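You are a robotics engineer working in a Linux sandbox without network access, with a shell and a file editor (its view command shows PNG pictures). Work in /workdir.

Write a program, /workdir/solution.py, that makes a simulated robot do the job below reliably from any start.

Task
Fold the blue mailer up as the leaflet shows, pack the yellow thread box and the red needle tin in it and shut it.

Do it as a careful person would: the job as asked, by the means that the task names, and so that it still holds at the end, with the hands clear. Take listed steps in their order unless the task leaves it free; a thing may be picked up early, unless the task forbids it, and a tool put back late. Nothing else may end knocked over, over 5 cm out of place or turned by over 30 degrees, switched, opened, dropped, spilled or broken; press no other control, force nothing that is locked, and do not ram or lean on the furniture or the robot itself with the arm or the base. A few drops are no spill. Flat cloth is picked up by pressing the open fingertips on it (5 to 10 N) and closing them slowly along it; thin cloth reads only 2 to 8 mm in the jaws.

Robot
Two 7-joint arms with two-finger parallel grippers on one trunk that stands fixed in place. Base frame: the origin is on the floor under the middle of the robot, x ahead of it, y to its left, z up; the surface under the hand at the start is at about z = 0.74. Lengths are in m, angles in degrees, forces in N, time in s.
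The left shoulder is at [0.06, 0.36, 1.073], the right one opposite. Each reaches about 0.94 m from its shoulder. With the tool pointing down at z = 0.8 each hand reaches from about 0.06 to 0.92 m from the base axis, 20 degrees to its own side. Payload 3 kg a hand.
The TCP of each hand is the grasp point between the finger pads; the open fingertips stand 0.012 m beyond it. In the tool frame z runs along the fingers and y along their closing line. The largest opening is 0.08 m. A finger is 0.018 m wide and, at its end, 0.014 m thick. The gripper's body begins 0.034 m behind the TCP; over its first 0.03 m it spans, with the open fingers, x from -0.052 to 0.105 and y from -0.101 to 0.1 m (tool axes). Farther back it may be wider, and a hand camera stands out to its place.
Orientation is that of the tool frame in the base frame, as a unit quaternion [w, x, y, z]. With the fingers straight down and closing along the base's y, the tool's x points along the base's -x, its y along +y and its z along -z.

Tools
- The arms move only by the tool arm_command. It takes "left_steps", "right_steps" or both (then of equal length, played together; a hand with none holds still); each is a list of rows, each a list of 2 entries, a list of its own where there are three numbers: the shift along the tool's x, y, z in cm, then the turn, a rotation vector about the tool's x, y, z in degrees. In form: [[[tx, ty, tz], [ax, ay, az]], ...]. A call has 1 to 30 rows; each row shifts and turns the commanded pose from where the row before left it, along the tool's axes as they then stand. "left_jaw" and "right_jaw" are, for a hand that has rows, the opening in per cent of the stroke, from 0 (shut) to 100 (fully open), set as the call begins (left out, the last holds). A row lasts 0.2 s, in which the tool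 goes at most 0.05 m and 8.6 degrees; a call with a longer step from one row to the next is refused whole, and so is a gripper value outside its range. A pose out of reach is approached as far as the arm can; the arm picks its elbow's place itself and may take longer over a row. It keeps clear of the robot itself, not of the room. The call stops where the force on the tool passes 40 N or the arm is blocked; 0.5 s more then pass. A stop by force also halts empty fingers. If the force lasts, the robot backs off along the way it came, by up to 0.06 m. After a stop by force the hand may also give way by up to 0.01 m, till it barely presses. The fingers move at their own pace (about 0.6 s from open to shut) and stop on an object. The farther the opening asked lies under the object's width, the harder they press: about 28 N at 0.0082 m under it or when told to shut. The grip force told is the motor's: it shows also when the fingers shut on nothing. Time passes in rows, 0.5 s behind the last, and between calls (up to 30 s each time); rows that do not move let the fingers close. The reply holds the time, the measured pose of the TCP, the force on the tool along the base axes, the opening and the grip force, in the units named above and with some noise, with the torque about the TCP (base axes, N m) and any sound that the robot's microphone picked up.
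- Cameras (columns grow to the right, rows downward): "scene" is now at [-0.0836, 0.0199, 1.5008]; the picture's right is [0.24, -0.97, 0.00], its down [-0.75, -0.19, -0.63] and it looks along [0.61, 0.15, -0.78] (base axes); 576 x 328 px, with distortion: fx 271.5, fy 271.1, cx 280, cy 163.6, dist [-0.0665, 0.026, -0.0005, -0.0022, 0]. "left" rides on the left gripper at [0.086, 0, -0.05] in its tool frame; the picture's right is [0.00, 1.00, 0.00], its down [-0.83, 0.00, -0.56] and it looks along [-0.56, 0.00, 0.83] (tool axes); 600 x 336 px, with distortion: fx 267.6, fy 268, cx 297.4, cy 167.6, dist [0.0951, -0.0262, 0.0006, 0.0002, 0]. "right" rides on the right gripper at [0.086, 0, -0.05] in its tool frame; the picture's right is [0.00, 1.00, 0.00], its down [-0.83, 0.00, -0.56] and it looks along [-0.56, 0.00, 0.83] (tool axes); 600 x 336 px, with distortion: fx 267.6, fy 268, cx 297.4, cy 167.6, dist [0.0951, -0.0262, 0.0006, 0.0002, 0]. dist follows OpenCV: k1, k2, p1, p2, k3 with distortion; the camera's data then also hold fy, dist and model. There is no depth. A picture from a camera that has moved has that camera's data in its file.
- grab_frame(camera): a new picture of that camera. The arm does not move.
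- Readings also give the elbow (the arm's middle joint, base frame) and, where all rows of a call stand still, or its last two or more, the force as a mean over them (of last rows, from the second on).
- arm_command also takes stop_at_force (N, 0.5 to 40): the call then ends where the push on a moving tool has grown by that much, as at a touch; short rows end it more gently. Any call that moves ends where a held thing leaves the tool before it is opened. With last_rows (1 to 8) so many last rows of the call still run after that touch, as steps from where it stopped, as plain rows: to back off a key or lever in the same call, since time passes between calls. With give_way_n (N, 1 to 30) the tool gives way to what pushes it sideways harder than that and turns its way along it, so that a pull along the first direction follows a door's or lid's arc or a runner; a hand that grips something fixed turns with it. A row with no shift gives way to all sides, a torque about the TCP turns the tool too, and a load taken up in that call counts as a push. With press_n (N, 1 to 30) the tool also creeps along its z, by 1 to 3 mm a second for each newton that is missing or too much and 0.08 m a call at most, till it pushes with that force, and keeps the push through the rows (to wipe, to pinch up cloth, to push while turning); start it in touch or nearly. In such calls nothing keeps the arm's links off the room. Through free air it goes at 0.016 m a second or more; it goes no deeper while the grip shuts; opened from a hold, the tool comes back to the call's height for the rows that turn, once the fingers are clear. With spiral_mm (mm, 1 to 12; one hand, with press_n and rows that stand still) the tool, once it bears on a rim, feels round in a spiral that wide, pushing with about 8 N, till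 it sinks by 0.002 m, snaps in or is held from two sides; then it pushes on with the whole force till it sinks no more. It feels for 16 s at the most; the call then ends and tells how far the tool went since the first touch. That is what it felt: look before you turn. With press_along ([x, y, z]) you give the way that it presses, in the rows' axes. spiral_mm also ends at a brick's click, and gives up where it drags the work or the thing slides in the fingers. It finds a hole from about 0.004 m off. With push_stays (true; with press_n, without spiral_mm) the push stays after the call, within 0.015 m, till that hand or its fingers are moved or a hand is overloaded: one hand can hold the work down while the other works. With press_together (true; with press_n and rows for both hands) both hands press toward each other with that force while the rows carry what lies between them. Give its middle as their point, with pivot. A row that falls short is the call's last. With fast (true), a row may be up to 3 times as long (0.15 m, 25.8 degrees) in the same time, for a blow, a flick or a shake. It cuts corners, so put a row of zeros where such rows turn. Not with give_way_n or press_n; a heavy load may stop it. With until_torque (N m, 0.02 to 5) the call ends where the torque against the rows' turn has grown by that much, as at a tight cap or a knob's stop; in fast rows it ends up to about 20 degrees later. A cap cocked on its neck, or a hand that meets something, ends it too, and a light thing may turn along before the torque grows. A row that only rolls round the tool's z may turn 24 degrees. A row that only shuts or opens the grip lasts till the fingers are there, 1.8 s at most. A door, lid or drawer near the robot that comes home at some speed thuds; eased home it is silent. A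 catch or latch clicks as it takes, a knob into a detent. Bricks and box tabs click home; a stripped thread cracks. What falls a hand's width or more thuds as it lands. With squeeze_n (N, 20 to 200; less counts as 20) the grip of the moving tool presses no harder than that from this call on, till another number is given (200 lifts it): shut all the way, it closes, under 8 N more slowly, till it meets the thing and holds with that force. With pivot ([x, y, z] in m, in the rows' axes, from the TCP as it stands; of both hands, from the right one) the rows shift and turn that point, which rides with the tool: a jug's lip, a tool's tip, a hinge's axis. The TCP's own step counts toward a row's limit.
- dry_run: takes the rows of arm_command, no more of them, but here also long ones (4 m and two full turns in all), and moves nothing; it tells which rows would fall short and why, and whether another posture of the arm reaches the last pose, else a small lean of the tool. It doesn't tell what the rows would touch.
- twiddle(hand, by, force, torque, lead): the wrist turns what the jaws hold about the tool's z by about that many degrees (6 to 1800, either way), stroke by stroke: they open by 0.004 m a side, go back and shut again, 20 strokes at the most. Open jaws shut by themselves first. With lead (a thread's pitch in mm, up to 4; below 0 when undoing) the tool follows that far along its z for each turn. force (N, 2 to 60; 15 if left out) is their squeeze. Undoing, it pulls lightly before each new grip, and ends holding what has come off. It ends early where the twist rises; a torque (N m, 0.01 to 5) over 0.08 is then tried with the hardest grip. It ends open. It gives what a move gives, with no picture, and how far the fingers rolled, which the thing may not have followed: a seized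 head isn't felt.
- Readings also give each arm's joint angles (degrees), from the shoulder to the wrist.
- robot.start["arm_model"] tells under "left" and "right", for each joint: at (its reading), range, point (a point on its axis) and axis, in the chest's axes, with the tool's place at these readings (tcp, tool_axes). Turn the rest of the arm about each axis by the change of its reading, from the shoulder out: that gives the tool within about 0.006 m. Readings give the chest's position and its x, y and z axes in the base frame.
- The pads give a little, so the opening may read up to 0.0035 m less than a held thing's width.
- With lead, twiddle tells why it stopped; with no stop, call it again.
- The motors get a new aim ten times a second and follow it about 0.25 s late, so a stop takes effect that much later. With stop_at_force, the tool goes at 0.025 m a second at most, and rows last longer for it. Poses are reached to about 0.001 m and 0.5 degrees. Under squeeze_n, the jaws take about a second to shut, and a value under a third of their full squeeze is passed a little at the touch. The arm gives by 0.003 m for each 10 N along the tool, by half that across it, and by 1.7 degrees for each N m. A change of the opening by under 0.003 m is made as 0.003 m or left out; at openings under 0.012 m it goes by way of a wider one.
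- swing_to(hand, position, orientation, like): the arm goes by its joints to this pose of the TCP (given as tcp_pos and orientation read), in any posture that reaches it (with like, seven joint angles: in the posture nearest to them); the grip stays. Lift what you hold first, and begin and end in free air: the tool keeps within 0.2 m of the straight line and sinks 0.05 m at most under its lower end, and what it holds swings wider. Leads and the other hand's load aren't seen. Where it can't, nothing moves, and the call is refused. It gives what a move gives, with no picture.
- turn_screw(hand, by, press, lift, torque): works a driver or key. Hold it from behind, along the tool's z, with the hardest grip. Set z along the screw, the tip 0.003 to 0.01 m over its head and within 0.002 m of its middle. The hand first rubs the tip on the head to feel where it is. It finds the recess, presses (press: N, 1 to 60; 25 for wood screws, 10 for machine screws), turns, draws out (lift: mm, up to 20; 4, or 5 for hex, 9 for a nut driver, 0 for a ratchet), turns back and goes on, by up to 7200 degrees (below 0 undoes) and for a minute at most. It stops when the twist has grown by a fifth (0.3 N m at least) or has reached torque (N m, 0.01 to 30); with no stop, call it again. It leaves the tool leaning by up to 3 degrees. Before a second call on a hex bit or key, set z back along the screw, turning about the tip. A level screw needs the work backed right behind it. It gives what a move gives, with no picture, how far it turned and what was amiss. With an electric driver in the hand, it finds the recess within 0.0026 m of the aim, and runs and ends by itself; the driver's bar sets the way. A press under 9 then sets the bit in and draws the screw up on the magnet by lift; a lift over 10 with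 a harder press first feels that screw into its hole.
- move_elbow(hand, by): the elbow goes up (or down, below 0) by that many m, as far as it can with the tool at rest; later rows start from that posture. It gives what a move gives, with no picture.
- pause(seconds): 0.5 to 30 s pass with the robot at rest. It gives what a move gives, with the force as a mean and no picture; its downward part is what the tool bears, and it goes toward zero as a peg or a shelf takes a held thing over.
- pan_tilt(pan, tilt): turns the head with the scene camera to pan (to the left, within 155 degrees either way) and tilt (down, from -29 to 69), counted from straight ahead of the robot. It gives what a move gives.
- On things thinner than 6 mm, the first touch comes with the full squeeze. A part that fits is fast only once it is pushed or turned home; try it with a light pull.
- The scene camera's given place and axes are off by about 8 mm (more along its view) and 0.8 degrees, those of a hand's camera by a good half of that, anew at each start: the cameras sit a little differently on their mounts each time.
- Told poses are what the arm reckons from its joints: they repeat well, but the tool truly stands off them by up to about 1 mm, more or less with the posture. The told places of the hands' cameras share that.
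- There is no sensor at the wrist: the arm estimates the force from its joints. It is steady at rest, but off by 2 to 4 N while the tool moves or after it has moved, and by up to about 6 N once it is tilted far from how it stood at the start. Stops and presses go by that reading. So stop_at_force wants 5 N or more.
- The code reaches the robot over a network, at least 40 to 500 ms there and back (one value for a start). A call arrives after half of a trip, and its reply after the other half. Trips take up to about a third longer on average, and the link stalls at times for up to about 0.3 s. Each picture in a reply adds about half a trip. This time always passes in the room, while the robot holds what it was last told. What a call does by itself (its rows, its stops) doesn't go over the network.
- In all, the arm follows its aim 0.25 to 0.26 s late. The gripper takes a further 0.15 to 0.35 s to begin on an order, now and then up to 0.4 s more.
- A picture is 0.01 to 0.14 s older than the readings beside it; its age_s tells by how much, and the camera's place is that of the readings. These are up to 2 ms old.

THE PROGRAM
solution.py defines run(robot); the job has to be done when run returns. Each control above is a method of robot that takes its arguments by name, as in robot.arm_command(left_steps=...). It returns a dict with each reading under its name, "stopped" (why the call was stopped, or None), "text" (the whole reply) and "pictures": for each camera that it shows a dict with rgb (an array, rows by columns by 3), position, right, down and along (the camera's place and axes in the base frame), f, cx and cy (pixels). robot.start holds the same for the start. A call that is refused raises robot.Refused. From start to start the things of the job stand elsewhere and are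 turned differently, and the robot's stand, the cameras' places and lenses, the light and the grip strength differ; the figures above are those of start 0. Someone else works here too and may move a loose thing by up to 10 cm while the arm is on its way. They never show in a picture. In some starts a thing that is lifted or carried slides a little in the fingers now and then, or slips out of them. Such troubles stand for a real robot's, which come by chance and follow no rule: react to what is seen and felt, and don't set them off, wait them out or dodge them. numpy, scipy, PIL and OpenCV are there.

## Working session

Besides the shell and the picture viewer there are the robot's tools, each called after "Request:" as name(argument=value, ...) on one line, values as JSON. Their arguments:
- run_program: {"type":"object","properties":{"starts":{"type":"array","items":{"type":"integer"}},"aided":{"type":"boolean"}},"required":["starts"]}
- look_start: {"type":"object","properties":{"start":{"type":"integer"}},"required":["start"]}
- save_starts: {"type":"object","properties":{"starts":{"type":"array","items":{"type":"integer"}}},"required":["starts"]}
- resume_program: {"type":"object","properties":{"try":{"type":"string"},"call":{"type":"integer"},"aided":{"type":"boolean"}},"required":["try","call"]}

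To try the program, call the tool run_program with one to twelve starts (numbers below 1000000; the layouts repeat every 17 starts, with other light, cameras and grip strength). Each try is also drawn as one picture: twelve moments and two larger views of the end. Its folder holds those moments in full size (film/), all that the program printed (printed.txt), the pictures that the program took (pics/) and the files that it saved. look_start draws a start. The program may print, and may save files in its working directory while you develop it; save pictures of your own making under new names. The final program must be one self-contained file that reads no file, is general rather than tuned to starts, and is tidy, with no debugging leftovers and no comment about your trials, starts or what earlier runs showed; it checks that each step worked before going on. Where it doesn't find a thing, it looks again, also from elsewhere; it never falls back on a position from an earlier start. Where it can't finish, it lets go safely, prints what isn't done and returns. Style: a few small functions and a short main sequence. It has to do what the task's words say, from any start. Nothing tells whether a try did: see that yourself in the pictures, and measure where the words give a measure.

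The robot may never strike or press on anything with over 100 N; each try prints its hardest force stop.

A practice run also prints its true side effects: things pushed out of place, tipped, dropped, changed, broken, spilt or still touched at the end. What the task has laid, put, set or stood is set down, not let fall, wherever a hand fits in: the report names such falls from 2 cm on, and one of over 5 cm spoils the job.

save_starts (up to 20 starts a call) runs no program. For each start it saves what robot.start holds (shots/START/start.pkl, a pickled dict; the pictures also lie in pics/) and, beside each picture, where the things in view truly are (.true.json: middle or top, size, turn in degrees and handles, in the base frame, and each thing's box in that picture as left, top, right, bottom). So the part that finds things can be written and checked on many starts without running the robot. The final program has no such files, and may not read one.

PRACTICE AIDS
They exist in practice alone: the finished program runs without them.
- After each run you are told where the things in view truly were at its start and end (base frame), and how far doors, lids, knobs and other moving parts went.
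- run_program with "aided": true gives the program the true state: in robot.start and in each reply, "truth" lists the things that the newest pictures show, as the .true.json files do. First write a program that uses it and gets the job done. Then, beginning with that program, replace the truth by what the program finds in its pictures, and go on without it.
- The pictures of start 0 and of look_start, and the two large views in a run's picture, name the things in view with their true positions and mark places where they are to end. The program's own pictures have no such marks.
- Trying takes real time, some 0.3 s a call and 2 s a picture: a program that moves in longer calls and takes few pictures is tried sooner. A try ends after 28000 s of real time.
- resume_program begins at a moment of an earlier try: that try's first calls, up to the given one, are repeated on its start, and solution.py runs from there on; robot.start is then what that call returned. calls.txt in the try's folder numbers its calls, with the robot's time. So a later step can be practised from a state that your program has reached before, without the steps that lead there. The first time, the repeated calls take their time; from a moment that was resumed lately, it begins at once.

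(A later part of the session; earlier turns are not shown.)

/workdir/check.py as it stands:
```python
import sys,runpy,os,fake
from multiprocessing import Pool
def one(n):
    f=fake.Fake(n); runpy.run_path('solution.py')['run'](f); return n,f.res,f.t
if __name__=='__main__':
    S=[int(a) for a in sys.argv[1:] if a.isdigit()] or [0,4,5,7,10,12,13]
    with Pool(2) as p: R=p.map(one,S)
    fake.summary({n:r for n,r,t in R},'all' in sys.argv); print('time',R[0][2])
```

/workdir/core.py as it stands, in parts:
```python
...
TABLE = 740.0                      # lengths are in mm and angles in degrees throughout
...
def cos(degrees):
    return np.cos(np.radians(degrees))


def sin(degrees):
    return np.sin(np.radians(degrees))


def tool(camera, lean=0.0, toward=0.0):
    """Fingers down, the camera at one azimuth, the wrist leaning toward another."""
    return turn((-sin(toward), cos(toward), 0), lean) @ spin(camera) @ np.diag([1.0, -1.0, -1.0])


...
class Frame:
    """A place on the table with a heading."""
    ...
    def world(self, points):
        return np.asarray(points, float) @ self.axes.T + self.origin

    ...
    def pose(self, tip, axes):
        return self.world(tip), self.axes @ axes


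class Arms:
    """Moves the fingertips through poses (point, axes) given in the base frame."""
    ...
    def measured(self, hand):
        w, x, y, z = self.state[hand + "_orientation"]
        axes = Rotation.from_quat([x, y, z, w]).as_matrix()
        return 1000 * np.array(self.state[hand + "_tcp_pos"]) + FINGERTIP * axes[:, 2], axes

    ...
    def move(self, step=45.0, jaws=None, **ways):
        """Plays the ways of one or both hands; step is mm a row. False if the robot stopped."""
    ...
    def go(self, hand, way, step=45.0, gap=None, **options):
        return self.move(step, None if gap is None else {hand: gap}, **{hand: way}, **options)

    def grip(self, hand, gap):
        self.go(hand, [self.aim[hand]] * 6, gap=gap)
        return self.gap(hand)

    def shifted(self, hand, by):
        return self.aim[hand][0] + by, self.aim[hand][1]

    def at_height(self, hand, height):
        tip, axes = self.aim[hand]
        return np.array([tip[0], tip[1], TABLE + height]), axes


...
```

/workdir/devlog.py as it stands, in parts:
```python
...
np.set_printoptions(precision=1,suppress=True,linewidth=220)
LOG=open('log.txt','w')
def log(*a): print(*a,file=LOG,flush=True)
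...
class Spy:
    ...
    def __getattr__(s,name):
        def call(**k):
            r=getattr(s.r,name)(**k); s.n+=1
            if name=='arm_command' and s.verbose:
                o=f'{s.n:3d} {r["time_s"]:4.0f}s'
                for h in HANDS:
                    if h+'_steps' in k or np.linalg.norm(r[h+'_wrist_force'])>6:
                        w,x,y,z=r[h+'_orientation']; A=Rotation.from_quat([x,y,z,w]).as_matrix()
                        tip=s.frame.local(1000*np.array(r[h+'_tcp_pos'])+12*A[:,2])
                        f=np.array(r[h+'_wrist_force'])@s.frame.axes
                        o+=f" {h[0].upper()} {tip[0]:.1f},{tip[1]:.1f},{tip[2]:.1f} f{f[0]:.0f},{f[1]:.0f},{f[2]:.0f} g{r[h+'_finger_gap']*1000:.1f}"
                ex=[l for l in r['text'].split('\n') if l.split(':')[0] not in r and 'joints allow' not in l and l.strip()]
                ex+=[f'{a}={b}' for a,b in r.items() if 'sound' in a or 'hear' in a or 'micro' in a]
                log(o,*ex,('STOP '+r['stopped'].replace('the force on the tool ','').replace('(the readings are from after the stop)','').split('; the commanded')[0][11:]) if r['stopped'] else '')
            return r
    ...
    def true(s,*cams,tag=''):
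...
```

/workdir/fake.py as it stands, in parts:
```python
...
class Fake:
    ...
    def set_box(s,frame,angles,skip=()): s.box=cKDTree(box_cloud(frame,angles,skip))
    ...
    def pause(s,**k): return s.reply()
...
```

```bash
cd /workdir
cp stages.py stages_old.py
cat > stages.py <<'EOF'

THICK = 13.5                       # a fingertip along the closing line; it is 18 wide
HALF = 9.0


def stage(arms, name, box=None, angles=None, skip=()):
    r = arms.robot
    log('==', name)
    if box is not None:
        r.frame = box
    if type(r.r).__name__ == 'Fake':
        r.r.stage = name
        if angles is not None:
            r.r.set_box(box, angles, skip)
        else:
            r.r.box = None


def sweep(start, end, step=5.0):
    return np.linspace(start, end, int(abs(end - start) / step) + 2)


def travel(arms, height, jaws=None, **goals):
    """Straight up to a height, across, and down to the goal."""
    ways = {}
    for hand, (tip, axes) in goals.items():
        top = max(height + TABLE, tip[2])
        ways[hand] = [arms.at_height(hand, max(height, arms.aim[hand][0][2] - TABLE)), (np.r_[tip[:2], top], axes), (tip, axes)]
    return arms.move(jaws=jaws, **ways)


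def feel(arms, hand, pose, force=6, step=1.5):
    """Creeps toward a pose until something is touched; tells whether it was."""
    return not arms.go(hand, [pose], step=step, stop_at_force=force)


def hold_down(arms, box, u, v, axes):
    travel(arms, 150, {"left": 80}, left=box.pose((u, v, 13), axes))
    feel(arms, "left", box.pose((u, v, 0), axes), step=2)
    arms.go("left", [arms.shifted("left", 7 * arms.aim["left"][1][:, 2])], step=2)


class Crease:
    """Poses of the right fingertips' leading corner in the plane across a crease: r outward from it, z up."""

    def __init__(self, box, point, outward, camera, half):
        self.box, self.point, self.outward, self.camera, self.half = box, np.array([*point, 0.0]), outward, camera, half
        self.out = np.array([cos(outward), sin(outward), 0])

    def at(self, r, z, lean=-6.0):
        across = self.out * cos(lean) - np.array([0, 0, sin(lean)])
        return self.box.pose(self.point + r * self.out + (0, 0, z) + self.half * across, tool(self.camera, lean, self.outward))

    def catch_edge(self, arms, reach, gap=0):
        """Sets the finger against the flat card's edge, just off the table; returns its height."""
        travel(arms, 110, {"right": gap}, right=self.at(reach + 8, 6))
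        lift = self.at(0, 0)[0][2]
        z = 0.5
        if feel(arms, "right", self.at(reach + 8, -3)):
            z = arms.measured("right")[0][2] - lift
        z += 0.9
        arms.go("right", [self.at(reach + 8, z)])
        if feel(arms, "right", self.at(reach - 5, z), force=7):
            self.point += self.out * ((arms.measured("right")[0] - self.at(reach, z)[0]) @ self.box.axes @ self.out)
        return z


def on_face(r, angle):
    """A point on the outer face of a panel that stands at this angle."""
    return r * cos(angle) + 1.5 * sin(angle), 1.5 + r * sin(angle) - 1.5 * cos(angle)


def raise_front(arms, box):
    hold_down(arms, box, -50, 55, tool(135, 22, 135))
    crease = Crease(box, (61.5, -50), 0, 180, HALF)
    z = crease.catch_edge(arms, 62)
    way = []
    for a in sweep(0, 134):
        r, h = on_face(np.interp(a, (0, 60, 90), (60.5, 60, 51)), a)
        way.append(crease.at(r, h + z * max(0, 1 - a / 30)))
    arms.go("right", way, step=9)
    arms.robot.pause(seconds=5)
    arms.robot.true()
    arms.go("right", [crease.at(-10, 70), crease.at(30, 75), crease.at(60, 100)], step=15)
    arms.robot.true()


def carry(arms, box, goals, camera, v=-35):
    axes, tip = tool(camera), (63, v, 32)
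    travel(arms, 130, {"right": 60}, right=box.pose((68, v, 32), axes))
    arms.go("right", [box.pose(tip, axes)] * 5, gap=0)
    arms.go("right", [goal.pose(tip, axes) for goal in goals], step=20)
    arms.grip("right", 50)
    arms.go("right", [arms.at_height("right", 130)])


def raise_back(arms, box):
    hold_down(arms, box, 5, 205, tool(90, 18, 90))
    crease = Crease(box, (-61.5, -20), 180, 180, HALF)
    z = crease.catch_edge(arms, 238.5)

    def curl(s):
        angles, lengths = np.cumsum([15 * s, 20 * s, 7.6 * s]), np.array([63.1, 119.4, 56])
        return crease.at(lengths @ cos(angles) - 1.2 - 3 * s, lengths @ sin(angles) - 3 * s + z * max(0, 1 - 3 * s),
                         np.interp(s, (0.3, 1.5), (-6, 30)))
    for part in (sweep(0, .5, .05), sweep(.5, 1, .1), sweep(1, 1.5, .1)):
        arms.go("right", [curl(s) for s in part], step=14); arms.robot.true()
    for p in ((108, 155, 40), (63, 125, 40), (28, 85, 40), (1.5, 53, 40)):
        arms.go("right", [crease.at(*p)], step=12); arms.robot.true()
    way = [crease.at(*on_face(52, a), np.interp(a, (90, 135), (40, 15))) for a in sweep(90, 134)]
    arms.go("right", way, step=10)
    arms.robot.pause(seconds=5)
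    arms.robot.true()
    arms.go("right", way[::-2] + [crease.at(70, 60, 40)], step=15); arms.robot.true()
    arms.go("right", [crease.at(140, 120, 30)]); arms.robot.true()


def hold_front(arms, box, side):
    axes = tool(-side * 90, 22, -side * 90)
    travel(arms, 130, {"left": 50}, left=box.pose((68, -side * 85, 100), axes))
    arms.go("left", [box.pose((68, -side * 72, 75), axes), box.pose((68, -side * 62, 36), axes)], step=15)
    arms.go("left", [box.pose((62.5, -side * 62, 36), axes)] * 5, gap=0)
    arms.go("left", [box.pose((61.5, -side * 62, 33), axes)], step=2)
    return arms.gap("left")


def let_go(arms, box, side):
    arms.grip("left", 40)
    axes = arms.aim["left"][1]
    arms.go("left", [(box.world((63, -side * 75, 80)), axes), (box.world((70, -side * 220, 200)), axes)], step=30)


FORK = 58


def fold_ear(arms, box, side, end, gap, wall):
    """Folds in the ear of the front (1) or back (-1) wall with the hand reaching in from the side."""
    axes = tool(-side * 90, FORK, side * 90)
    hinge = 61.5 + 20 / np.tan(np.radians(wall))

    def at(a):
        r = np.interp(a, (0, 70, 110, 145), (42, 42, 34, 26))
        inward, w = r * sin(a) - 1.5 * cos(a), 95 + r * cos(a) + 1.5 * sin(a)
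        corner = gap / 2 if gap else -THICK
        corner += np.interp(a, (75, 105), (0, THICK if gap else 2 * THICK))
        return box.pose((end * (hinge - inward - corner), side * (w + 3), 18), axes)
    start = at(-18)
    arms.go("right", [(start[0] + box.axes @ (0, side * 30, 10), start[1]), start], gap=gap, step=30)
    arms.go("right", [at(a) for a in sweep(-18, 145, 8)] + [at(145)] * 8, step=9)
    arms.robot.true()
    arms.go("right", [at(110), (at(100)[0] + box.axes @ (0, side * 75, 15), axes)], step=20)
    arms.robot.true()


def fold_ears(arms, box, side, A):
    stage(arms, 'to ears', box, A)
    travel(arms, 150, {"right": 60}, right=box.pose((-50, side * 200, 40), tool(-side * 90, FORK, side * 90)))
    stage(arms, 'be', box, A, [('back ear', side)])
    fold_ear(arms, box, side, -1, 60, A['back'])
    A['back ear', side] = 85
    stage(arms, 'fe', box, A, [('front ear', side)])
    fold_ear(arms, box, side, 1, 0, 90)
    A['front ear', side] = 85


def roll_side(arms, box, side, A):
    gap = 50
    stage(arms, 'side', box, A, [(n, side) for n in ('outer', 'top', 'inner')])
    crease = Crease(box, (0, side * 98.2), side * 90, 0, gap / 2 + THICK)
    z = crease.catch_edge(arms, 130.8, gap)

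    def at(outer, rest, r, z0=0):
        angles, lengths = np.cumsum([outer, rest / 2, rest / 2]), np.array([63.1, 6.7, r])
        w, h = lengths @ cos(angles) + 1.5 * sin(angles[2]), 1.5 + lengths @ sin(angles) - 1.5 * cos(angles[2])
        return crease.at(w - np.interp(angles[2], (170, 190), (0, THICK)), h + z0, np.interp(angles[2], (0, 90), (-6, 0)))
    way = [at(s, 1.15 * s, np.interp(s, (0, 25, 60, 80), (59.7, 58, 52, 52)), z * max(0, 1 - s / 15)) for s in sweep(0, 78, 3)]
    for part in (way[:7], way[6:14], way[13:21], way[20:]):
        arms.go("right", part, step=9); arms.robot.true()
    A['outer', side] = 90
    stage(arms, 'roll', box, A, [(n, side) for n in ('top', 'inner')])
    axes = tool(0)
    for w, h in ((75, 62), (76, 50), (78, 38)):
        arms.go("right", [box.pose((0, side * w, h), axes)], step=6); arms.robot.true()
    arms.go("right", [box.pose((0, side * 86, 26), axes)], step=4, gap=34); arms.robot.true()
    arms.go("right", [box.pose((0, side * 94, 23), axes)], step=3, gap=18); arms.robot.true()
    arms.grip("right", 0); arms.robot.true()
    arms.grip("right", 40); arms.robot.true()
    arms.go("right", [arms.at_height("right", 110)]); arms.robot.true('right', 'scene')


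def begin(robot):
    robot = Spy(robot)
    arms = Arms(robot)
    fake = type(robot.r).__name__ == 'Fake'

    def look(guess=None):
        if fake:
            m = robot.r.T['blue mailer']
            return guess or Frame(m['centre'][0] * 1000, m['centre'][1] * 1000, m['yaw'] - 90)
        return robot.true(tag='look') or guess
    box = look()
    L = 1000 * np.array(robot.r.L[0] if fake else robot.things.get('mailer leaflet', {'centre': [.328, .241, 0]})['centre'])
    return robot, arms, look, box, L


def run(robot):
    robot, arms, look, box, L = begin(robot)
    stage(arms, 'front', box)
    raise_front(arms, box)
    arms.go('left', [arms.at_height('left', 60), ((620, L[1] - 50, 1000), tool(120))], step=40)
    box = look(box)
    A = {'front': 78}
    stage(arms, 'carry', box)
    goal = Frame(max(625, L[0] + 235), L[1] - 390, 0)
    carry(arms, box, [goal], 270)
    box = look(goal)
    stage(arms, 'back', box, A, ('base', 'back', 'lid', 'tuck'))
    raise_back(arms, box)
    arms.go('left', [arms.at_height('left', 60), box.pose((40, 300, 150), tool(90, 18, 90))], step=30)
    box = look(box)
    A.update(back=78, lid=10, tuck=4, front=90)
    stage(arms, 'hold', box, A)
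    arms.go('right', [box.pose((-200, -250, 150), tool(180))])
    hold_front(arms, box, -1)
    box = look(box)
    fold_ears(arms, box, -1, A)
    box = look(box)
    roll_side(arms, box, -1, A)
EOF
cat core.py devlog.py stages.py > solution.py; OMP_NUM_THREADS=1 python3 check.py 8 0 4 13
```

```text
front          Lleaf=11(s13) Ltab=10(s8) hands=-31(s13)
carry         
back           Rerr=-41(s13) Rlim=0(s13) Rleaf=17(s4)
hold           Rerr=-105(s8) Rlim=1(s13) Lerr=-43(s13) Lj4=27(s4) Lleaf=-54(s4) Lbox=5(s8)
to ears        Rerr=-166(s8) Rlim=0(s8)
be             Rerr=-156(s8) Rlim=0(s8) Rtab=7(s13) Rbox=-20(s8)
fe             Rerr=-186(s8) Rlim=0(s4) Rtab=-26(s8) Rbox=-43(s4)
side           Rerr=-188(s8) Rlim=0(s4) Rleaf=20(s4) Rbox=-10(s8)
roll           Rlim=4(s4) Rbox=-45(s8)
time 154.00000000000003
```

```bash
cd /workdir; cat > trace.py <<'EOF'
import sys,runpy,fake,numpy as np
f=fake.Fake(int(sys.argv[1])); orig=f.arm_command
def ac(**k):
    r=orig(**k)
    if f.stage in sys.argv[2:]:
        for h in ('left','right'):
            if h+'_steps' in k: print(f.stage,h[0],np.round(f.cmd[h][0]*1000),np.round(f.j[h]),len(k[h+'_steps']))
    return r
f.arm_command=ac
runpy.run_path('solution.py')['run'](f)
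EOF
OMP_NUM_THREADS=1 python3 trace.py 13 back hold | cut -c1-110
```

```text
back l [680. -56. 766.] [ 12.  59.  25.  82.  -8.  33. -60.] 10
back l [680. -56. 753.] [ 13.  61.  24.  81.  -8.  33. -60.] 7
back l [680. -58. 746.] [ 13.  62.  24.  80.  -8.  33. -60.] 4
back r [ 358. -285.  759.] [ -0.  15.   9. 165. -14.   6.  23.] 17
back r [ 358. -285.  750.] [  2.  17.   7. 164. -15.   4.  24.] 7
back r [ 358. -285.  754.] [  1.  16.   8. 165. -15.   5.  23.] 1
back r [ 371. -285.  754.] [  0.  17.   9. 163. -14.   7.  23.] 9
back r [ 378. -285.  815.] [ -8.   2.  20. 168.  -4.  10.  16.] 12
back r [ 405. -285.  869.] [-10.  -9.  24. 173.  -5.   0.  18.] 7
back r [ 449. -285.  910.] [-33. -11.  47. 173.  -3. -14.  18.] 7
back r [ 490. -285.  898.] [-105.  -14.  119.  168.   -0.  -33.   19.] 4
back r [ 535. -285.  868.] [-133.  -20.  145.  158.   -0.  -33.   18.] 5
back r [ 570. -285.  828.] [-145.  -29.  156.  150.    0.  -33.   18.] 5
back r [ 597. -285.  796.] [-153.  -35.  164.  142.    3.  -33.   14.] 4
back r [ 636. -285.  789.] [-163.  -34.  164.  131.  -41.   -7.   47.] 10
back r [ 528. -285.  803.] [-149.  -27.  164.  154.    8.  -33.   11.] 10
back r [ 459. -285.  866.] [-141.   -7.  160.  169.   17.  -25.    2.] 3
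back l [715.  39. 902.] [ -0.  43.  29.  89.  -4.  45. -67.] 8
hold r [ 475. -515.  902.] [-162.    1.  142.  148.   -1.   32.  -20.] 6
hold l [ 743. -175.  853.] [ 26.  70.  20.  46.   0.  50. -59.] 7
hold l [ 743. -198.  789.] [ 29.  74.  16.  46.   5.  44. -61.] 5
hold l [ 738. -198.  789.] [ 30.  74.  15.  46.   5.  44. -61.] 5
hold l [ 737. -198.  786.] [ 30.  74.  15.  46.   5.  44. -61.] 2
```

```bash
cd /workdir; python3 - <<'EOF'
s=open('stages.py').read()
s=s.replace('''    hold_down(arms, box, 5, 205, tool(90, 18, 90))
    crease = Crease(box, (-61.5, -20), 180, 180, HALF)''','''    hold_down(arms, box, 18, 0, tool(0, 20, 0))
    crease = Crease(box, (-61.5, 10), 180, 180, HALF)''')
s=s.replace("np.interp(a, (90, 135), (40, 15))","np.interp(a, (90, 135), (40, 32))")
i=s.index("def run(robot)")
s=s[:i]+'''def run(robot):
    robot, arms, look, box, L = begin(robot)
    stage(arms, 'front', box)
    raise_front(arms, box)
    arms.go('left', [arms.at_height('left', 60), ((620, L[1] - 50, 1050), tool(120))], step=40)
    box = look(box)
    A = {'front': 78}
    stage(arms, 'carry', box)
    goal = Frame(L[0] + 215, L[1] - 370, 145)
    away = Frame(L[0] + 260, L[1] - 440, box.yaw)
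    carry(arms, box, [away] + [Frame(away.x, away.y, a) for a in sweep(box.yaw, goal.yaw, 7)] + [goal], 90)
    box = look(goal)
    stage(arms, 'back', box, A, ('base', 'back', 'lid', 'tuck'))
    arms.go('right', [box.pose((-250, 50, 130), tool(180))])
    raise_back(arms, box)
    arms.go('left', [arms.shifted('left', box.axes @ (8, 0, 25)), box.pose((50, 0, 110), tool(0, 20, 0)), box.pose((70, -100, 130), tool(-60, 20, -60))], step=30)
    box = look(box)
    A.update(back=78, lid=0, tuck=4, front=90)
    stage(arms, 'hold', box, A)
    arms.go('right', [box.pose((-150, 250, 150), tool(180))])
    hold_front(arms, box, 1)
    box = look(box)
    fold_ears(arms, box, 1, A)
    box = look(box)
    roll_side(arms, box, 1, A)
'''
open('stages.py','w').write(s)
s=open('devlog.py').read()
s=s.replace('''g{r[h+'_finger_gap']*1000:.1f}"''','''g{r[h+'_finger_gap']*1000:.1f}"
                        JLOG.write(f"{s.n} {h} "+' '.join(map(str,r[h+'_joint angles']))+'\\n'); JLOG.flush()''').replace("LOG=open('log.txt','w')","LOG=open('log.txt','w'); JLOG=open('joints.txt','w')")
open('devlog.py','w').write(s)
EOF
cat core.py devlog.py stages.py > solution.py; OMP_NUM_THREADS=1 python3 check.py 8;  OMP_NUM_THREADS=1 python3 check.py 0 4 13 7
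```

```text
front          Lleaf=30(s8) Ltab=10(s8) hands=23(s8)
carry         
back           Lbox=10(s8)
hold           Lbox=6(s8)
to ears        Rerr=-5(s8) Rlim=0(s8)
be             Rlim=0(s8) Rtab=-7(s8) Rbox=-8(s8)
fe             Rlim=0(s8) Rtab=-15(s8) Rbox=-4(s8)
side           Rlim=0(s8) Rbox=-0(s8)
roll           Rlim=0(s8) Rbox=5(s8)
time 171.6
front          Lleaf=11(s13) Ltab=11(s0) hands=-31(s13)
carry         
back           Rerr=-61(s13) Rj4=27(s4) Lleaf=-2(s13)
hold           Rerr=-9(s13) Rj4=36(s13) Lleaf=8(s13) Lbox=7(s7)
to ears        Rerr=-94(s7) Rlim=0(s0)
be             Rerr=-74(s4) Rlim=0(s0) Rleaf=-34(s7) Rtab=-7(s4) Rbox=-7(s13)
fe             Rerr=-81(s0) Rlim=0(s0) Rleaf=-25(s7) Rtab=-14(s4) Rbox=-5(s7) hands=-48(s7)
side           Rerr=-53(s7) Rlim=0(s7) Rleaf=20(s0) Rbox=0(s13) hands=-19(s7)
roll           Rerr=-33(s7) Rlim=0(s7) Rbox=-35(s7)
time 170.4
```

```bash
cd /workdir; OMP_NUM_THREADS=1 python3 trace.py 8 hold 'to ears' be fe side roll | cut -c1-110
```

```text
hold r [ 523. -419.  901.] [ -50.    4.   42.  144.   -5.   33. -149.] 6
hold l [539. -16. 850.] [-20.  50.  57. 113. -28.  42. -77.] 7
hold l [525. -34. 786.] [-13.  55.  50. 111. -32.  36. -75.] 5
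hold l [530. -38. 786.] [-13.  56.  50. 110. -32.  36. -75.] 5
hold l [531. -38. 783.] [-12.  56.  50. 110. -32.  36. -75.] 2
to ears r [ 463. -329.  786.] [  91.  -71. -138.  147.  -90.  -11. -209.] 19
be r [ 499. -278.  764.] [  87.  -93. -132.  137. -114.    8. -192.] 4
be r [ 497. -203.  764.] [  95.  -99. -128.  134. -138.   13. -165.] 30
be r [ 437. -249.  779.] [ 139.  -99. -102.  128. -106.  144.   -2.] 26
fe r [ 385. -198.  764.] [  85.  -94. -138.  148. -161.   14. -151.] 27
fe r [ 466. -182.  764.] [  97.  -97. -129.  137. -152.   14. -150.] 30
fe r [ 433. -246.  779.] [ 140.  -99. -102.  129. -105.  144.   -1.] 26
side r [ 386. -353.  761.] [  77.  -97. -109.  157. -110.   95.   90.] 24
side r [ 386. -353.  752.] [  77.  -97. -110.  157. -111.   95.   90.] 7
side r [ 386. -353.  757.] [  77.  -97. -109.  157. -110.   95.   90.] 1
side r [ 393. -342.  757.] [  80.  -98. -109.  155. -110.   96.   92.] 9
side r [ 400. -333.  811.] [  80.  -99. -100.  157. -102.   98.   93.] 13
side r [ 428. -292.  852.] [ 90. -99. -92. 153. -96.  98.  98.] 15
side r [ 461. -244.  857.] [102. -99. -90. 146. -95.  97. 102.] 8
side r [ 488. -206.  833.] [111. -99. -93. 139. -98.  95. 105.] 8
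roll r [ 500. -189.  814.] [ 115.  -99.  -95.  135. -100.   93.  105.] 5
roll r [ 499. -190.  802.] [ 115.  -99.  -97.  135. -101.   92.  105.] 3
roll r [ 498. -192.  790.] [ 114.  -99.  -99.  135. -102.   90.  105.] 3
roll r [ 493. -198.  778.] [ 113.  -99. -100.  136. -104.   89.  105.] 4
roll r [ 489. -205.  775.] [ 111.  -99. -101.  137. -104.   89.  104.] 3
roll r [ 489. -205.  775.] [ 111.  -99. -101.  137. -104.   89.  104.] 6
roll r [ 489. -205.  775.] [ 111.  -99. -101.  137. -104.   89.  104.] 6
roll r [ 489. -205.  862.] [112. -96. -89. 139. -94.  95. 105.] 2
```

```bash
cd /workdir; ls; cat core.py; cat devlog.py
```

```text
check.py
core.py
dev.py
devlog.py
exp.py
fake.py
joints.txt
lib0.py
lib1.py
log.txt
main_explore.py
model.py
pics
runs
sheet.py
shots
solution.py
stages.py
stages_old.py
start0
tools_show.py
trace.py
import numpy as np
import cv2
from scipy.spatial.transform import Rotation

HANDS = ("left", "right")
TABLE = 740.0                      # lengths are in mm and angles in degrees throughout
FINGERTIP = 12.0                   # how far the fingertips stand beyond the TCP
CAMERA_FROM = {"left": -85.0, "right": 60.0}   # the wrist turns the camera from this azimuth on


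def turn(axis, degrees):
    return Rotation.from_rotvec(np.radians(degrees) * np.array(axis, float)).as_matrix()


def spin(degrees):
    return turn((0, 0, 1), degrees)


def cos(degrees):
    return np.cos(np.radians(degrees))


def sin(degrees):
    return np.sin(np.radians(degrees))


def tool(camera, lean=0.0, toward=0.0):
    """Fingers down, the camera at one azimuth, the wrist leaning toward another."""
    return turn((-sin(toward), cos(toward), 0), lean) @ spin(camera) @ np.diag([1.0, -1.0, -1.0])


def lean_and_roll(hand, axes):
    """Splits an orientation into a lean vector and a camera azimuth within the wrist's range."""
    axis = np.cross((0, 0, -1), axes[:, 2])
    lean = axis * np.degrees(np.arctan2(np.linalg.norm(axis), -axes[2, 2])) / max(np.linalg.norm(axis), 1e-9)
    x = turn(lean, -1) @ axes[:, 0]
    roll = (np.degrees(np.arctan2(x[1], x[0])) - CAMERA_FROM[hand]) % 360 + CAMERA_FROM[hand]
    return np.array([lean[0], lean[1], roll])


class Frame:
    """A place on the table with a heading."""

    def __init__(self, x=0.0, y=0.0, yaw=0.0):
        self.x, self.y, self.yaw = x, y, yaw
        self.origin, self.axes = np.array([x, y, TABLE]), spin(yaw)

    def world(self, points):
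        return np.asarray(points, float) @ self.axes.T + self.origin

    def local(self, points):
        return (np.asarray(points, float) - self.origin) @ self.axes

    def pose(self, tip, axes):
        return self.world(tip), self.axes @ axes


class Arms:
    """Moves the fingertips through poses (point, axes) given in the base frame."""

    def __init__(self, robot):
        self.robot, self.state, self.heard = robot, robot.start, ""
        self.aim = {hand: self.measured(hand) for hand in HANDS}

    def measured(self, hand):
        w, x, y, z = self.state[hand + "_orientation"]
        axes = Rotation.from_quat([x, y, z, w]).as_matrix()
        return 1000 * np.array(self.state[hand + "_tcp_pos"]) + FINGERTIP * axes[:, 2], axes

    def force(self, hand):
        return np.array(self.state[hand + "_wrist_force"])

    def gap(self, hand):
        return 1000 * self.state[hand + "_finger_gap"]

    def waypoints(self, ways, step):
        """Cuts the hands' ways into rows of equal number."""
        now = {h: np.r_[self.aim[h][0], lean_and_roll(h, self.aim[h][1])] for h in ways}
        rows = {h: [] for h in ways}
        for i in range(max(map(len, ways.values()))):
            goal = {h: way[min(i, len(way) - 1)] for h, way in ways.items()}
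            goal = {h: np.r_[tip, lean_and_roll(h, axes)] for h, (tip, axes) in goal.items()}
            change = [goal[h] - now[h] for h in ways]
            count = max(max(np.linalg.norm(d[:3]) / step, np.linalg.norm(d[3:]) / min(7.5, step)) for d in change)
            for h in ways:
                for q in np.linspace(now[h], goal[h], int(count) + 2)[1:]:
                    rows[h].append((q[:3], turn((q[3], q[4], 0), 1) @ tool(q[5])))
            now = goal
        return rows

    def move(self, step=45.0, jaws=None, **ways):
        """Plays the ways of one or both hands; step is mm a row. False if the robot stopped."""
        options = {key: ways.pop(key) for key in list(ways) if key not in HANDS}
        options.update({hand + "_jaw": gap / 0.8 for hand, gap in (jaws or {}).items()})
        rows = self.waypoints(ways, step)
        for first in range(0, len(next(iter(rows.values()))), 30):
            steps = {hand + "_steps": [self.row(hand, pose) for pose in poses[first:first + 30]]
                     for hand, poses in rows.items()}
            self.state = self.robot.arm_command(**steps, **options)
            self.heard += self.state["text"]
            if self.state["stopped"]:
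                self.aim.update({hand: self.measured(hand) for hand in rows})
                return False
        return True

    def row(self, hand, pose):
        (tip, axes), (new_tip, new_axes) = self.aim[hand], pose
        self.aim[hand] = pose
        shift = new_tip - FINGERTIP * new_axes[:, 2] - tip + FINGERTIP * axes[:, 2]
        return [(shift @ axes / 10).tolist(), np.degrees(Rotation.from_matrix(axes.T @ new_axes).as_rotvec()).tolist()]

    def go(self, hand, way, step=45.0, gap=None, **options):
        return self.move(step, None if gap is None else {hand: gap}, **{hand: way}, **options)

    def grip(self, hand, gap):
        self.go(hand, [self.aim[hand]] * 6, gap=gap)
        return self.gap(hand)

    def shifted(self, hand, by):
        return self.aim[hand][0] + by, self.aim[hand][1]

    def at_height(self, hand, height):
        tip, axes = self.aim[hand]
        return np.array([tip[0], tip[1], TABLE + height]), axes


# ---------------------------------------------------------------- the mailer's die-cut shape
# Mailer frame: u toward the front wall, v across, z up from the table.

def both_halves(half):
    return half + [(u, -v) for u, v in half[::-1]]


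def panels():
    """name: (parent, a point on the crease, the way out from it, outline), parents first."""
    notch = [(123.5 - 10.5 * sin(a), 10.5 * cos(a)) for a in (0, 30, 60)]
    corner = [(-282 - 18 * sin(a), 64 + 18 * cos(a)) for a in (0, 30, 60, 90)]
    shape = {
        "base": (None, (0, 0), (1, 0), both_halves([(-61.5, 98), (61.5, 98)])),
        "front": ("base", (61.5, 0), (1, 0), both_halves([(61.5, 95), (123.5, 95)] + notch)),
        "back": ("base", (-61.5, 0), (-1, 0), both_halves([(-61.5, 95), (-124.6, 95)])),
        "lid": ("back", (-124.6, 0), (-1, 0), both_halves([(-124.6, 87), (-244, 87)])),
        "tuck": ("lid", (-244, 0), (-1, 0), both_halves([(-244, 82)] + corner)),
    }
    ear = [(64, 95), (64.5, 148), (67, 151.5), (106, 151.5), (119, 127), (121.5, 95)]
    wing = [(-126, 87), (-126.5, 92), (-133, 106), (-142, 116), (-157, 127), (-178, 140), (-218.5, 140), (-237, 87)]
    sides = {
        "front ear": ("front", 95, ear),
        "back ear": ("back", 95, [(-u - 0.5, v) for u, v in ear]),
        "wing": ("lid", 87, wing),
        "outer": ("base", 98.2, [(-62.5, 98.2), (-62.5, 161.3), (62.5, 161.3), (62.5, 98.2)]),
        "top": ("outer", 161.3, [(-58.5, 161.3), (-58.5, 168), (58.5, 168), (58.5, 161.3)]),
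        "inner": ("top", 168, [(-58.5, 168), (-57, 229), (57, 229), (58.5, 168)]),
    }
    for name, (parent, crease, outline) in sides.items():
        for side in (1, -1):
            shape[name, side] = ((parent, side) if parent in sides else parent, (0, side * crease), (0, side),
                                 [(u, side * v) for u, v in outline])
    return shape


PANELS = panels()


def placed_panels(angles):
    """name: (axes, offset) that take a panel from the flat blank to where these folds put it."""
    placed = {None: (np.eye(3), np.zeros(3))}
    for name, (parent, point, out, _) in PANELS.items():
        crease, fold = np.array([*point, 1.5]), turn((out[1], -out[0], 0), angles.get(name, 0.0))
        axes, offset = placed[parent]
        placed[name] = axes @ fold, offset + axes @ (crease - fold @ crease)
    return placed

# ---- dev logging
np.set_printoptions(precision=1,suppress=True,linewidth=220)
LOG=open('log.txt','w'); JLOG=open('joints.txt','w')
def log(*a): print(*a,file=LOG,flush=True)
SHORT={'front wall':'F','back wall':'B','lid':'Lid','tuck flap':'Tuck','left front ear':'fe-','right front ear':'fe+','left back ear':'be-','right back ear':'be+','left outer wall':'O-','left wall top':'T-','left inner wall':'I-','right outer wall':'O+','right wall top':'T+','right inner wall':'I+','left lid wing':'W-','right lid wing':'W+'}
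class Spy:
    def __init__(s,robot):
        s.r=robot; s.start=robot.start; s.Refused=robot.Refused; s.n=0; s.frame=Frame(); s.verbose=True; s.angles={}
        if 'left_tcp_pos' not in s.start: s.start=robot.pause(seconds=0.5); s.n+=1
    def __getattr__(s,name):
        def call(**k):
            r=getattr(s.r,name)(**k); s.n+=1
            if name=='arm_command' and s.verbose:
                o=f'{s.n:3d} {r["time_s"]:4.0f}s'
                for h in HANDS:
                    if h+'_steps' in k or np.linalg.norm(r[h+'_wrist_force'])>6:
                        w,x,y,z=r[h+'_orientation']; A=Rotation.from_quat([x,y,z,w]).as_matrix()
                        tip=s.frame.local(1000*np.array(r[h+'_tcp_pos'])+12*A[:,2])
                        f=np.array(r[h+'_wrist_force'])@s.frame.axes
                        o+=f" {h[0].upper()} {tip[0]:.1f},{tip[1]:.1f},{tip[2]:.1f} f{f[0]:.0f},{f[1]:.0f},{f[2]:.0f} g{r[h+'_finger_gap']*1000:.1f}"
                        JLOG.write(f"{s.n} {h} "+' '.join(map(str,r[h+'_joint angles']))+'\n'); JLOG.flush()
                ex=[l for l in r['text'].split('\n') if l.split(':')[0] not in r and 'joints allow' not in l and l.strip()]
                ex+=[f'{a}={b}' for a,b in r.items() if 'sound' in a or 'hear' in a or 'micro' in a]
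                log(o,*ex,('STOP '+r['stopped'].replace('the force on the tool ','').replace('(the readings are from after the stop)','').split('; the commanded')[0][11:]) if r['stopped'] else '')
            return r
        return call
    def true(s,*cams,tag=''):
        for c in cams or ('scene',):
            r=s.grab_frame(camera=c)
            if 'pictures' in r: cv2.imwrite(f's{s.n:03d}_{c}.png',r['pictures'][c]['rgb'][...,::-1])
        T={t['name']:t for t in r.get('truth',[])}; s.things=T
        ang={SHORT[k[12:]]:t['now'] for k,t in T.items() if 'now' in t and k[12:] in SHORT}
        m=T.get('blue mailer'); f=None; pose=''
        if m:
            f=Frame(m['centre'][0]*1000,m['centre'][1]*1000,m['yaw']-90)
            pose=f"{s.frame.local(np.array(m['centre'])*1000)} dyaw {(f.yaw-s.frame.yaw+180)%360-180:.0f} tilt {m['tilt']}"
        log(f'{s.n:3d} TRUE {tag}',pose,' '.join(f'{k}={ang[k]:.0f}' for k in SHORT.values() if k in ang and abs(ang[k])>1.5))
        return f
```

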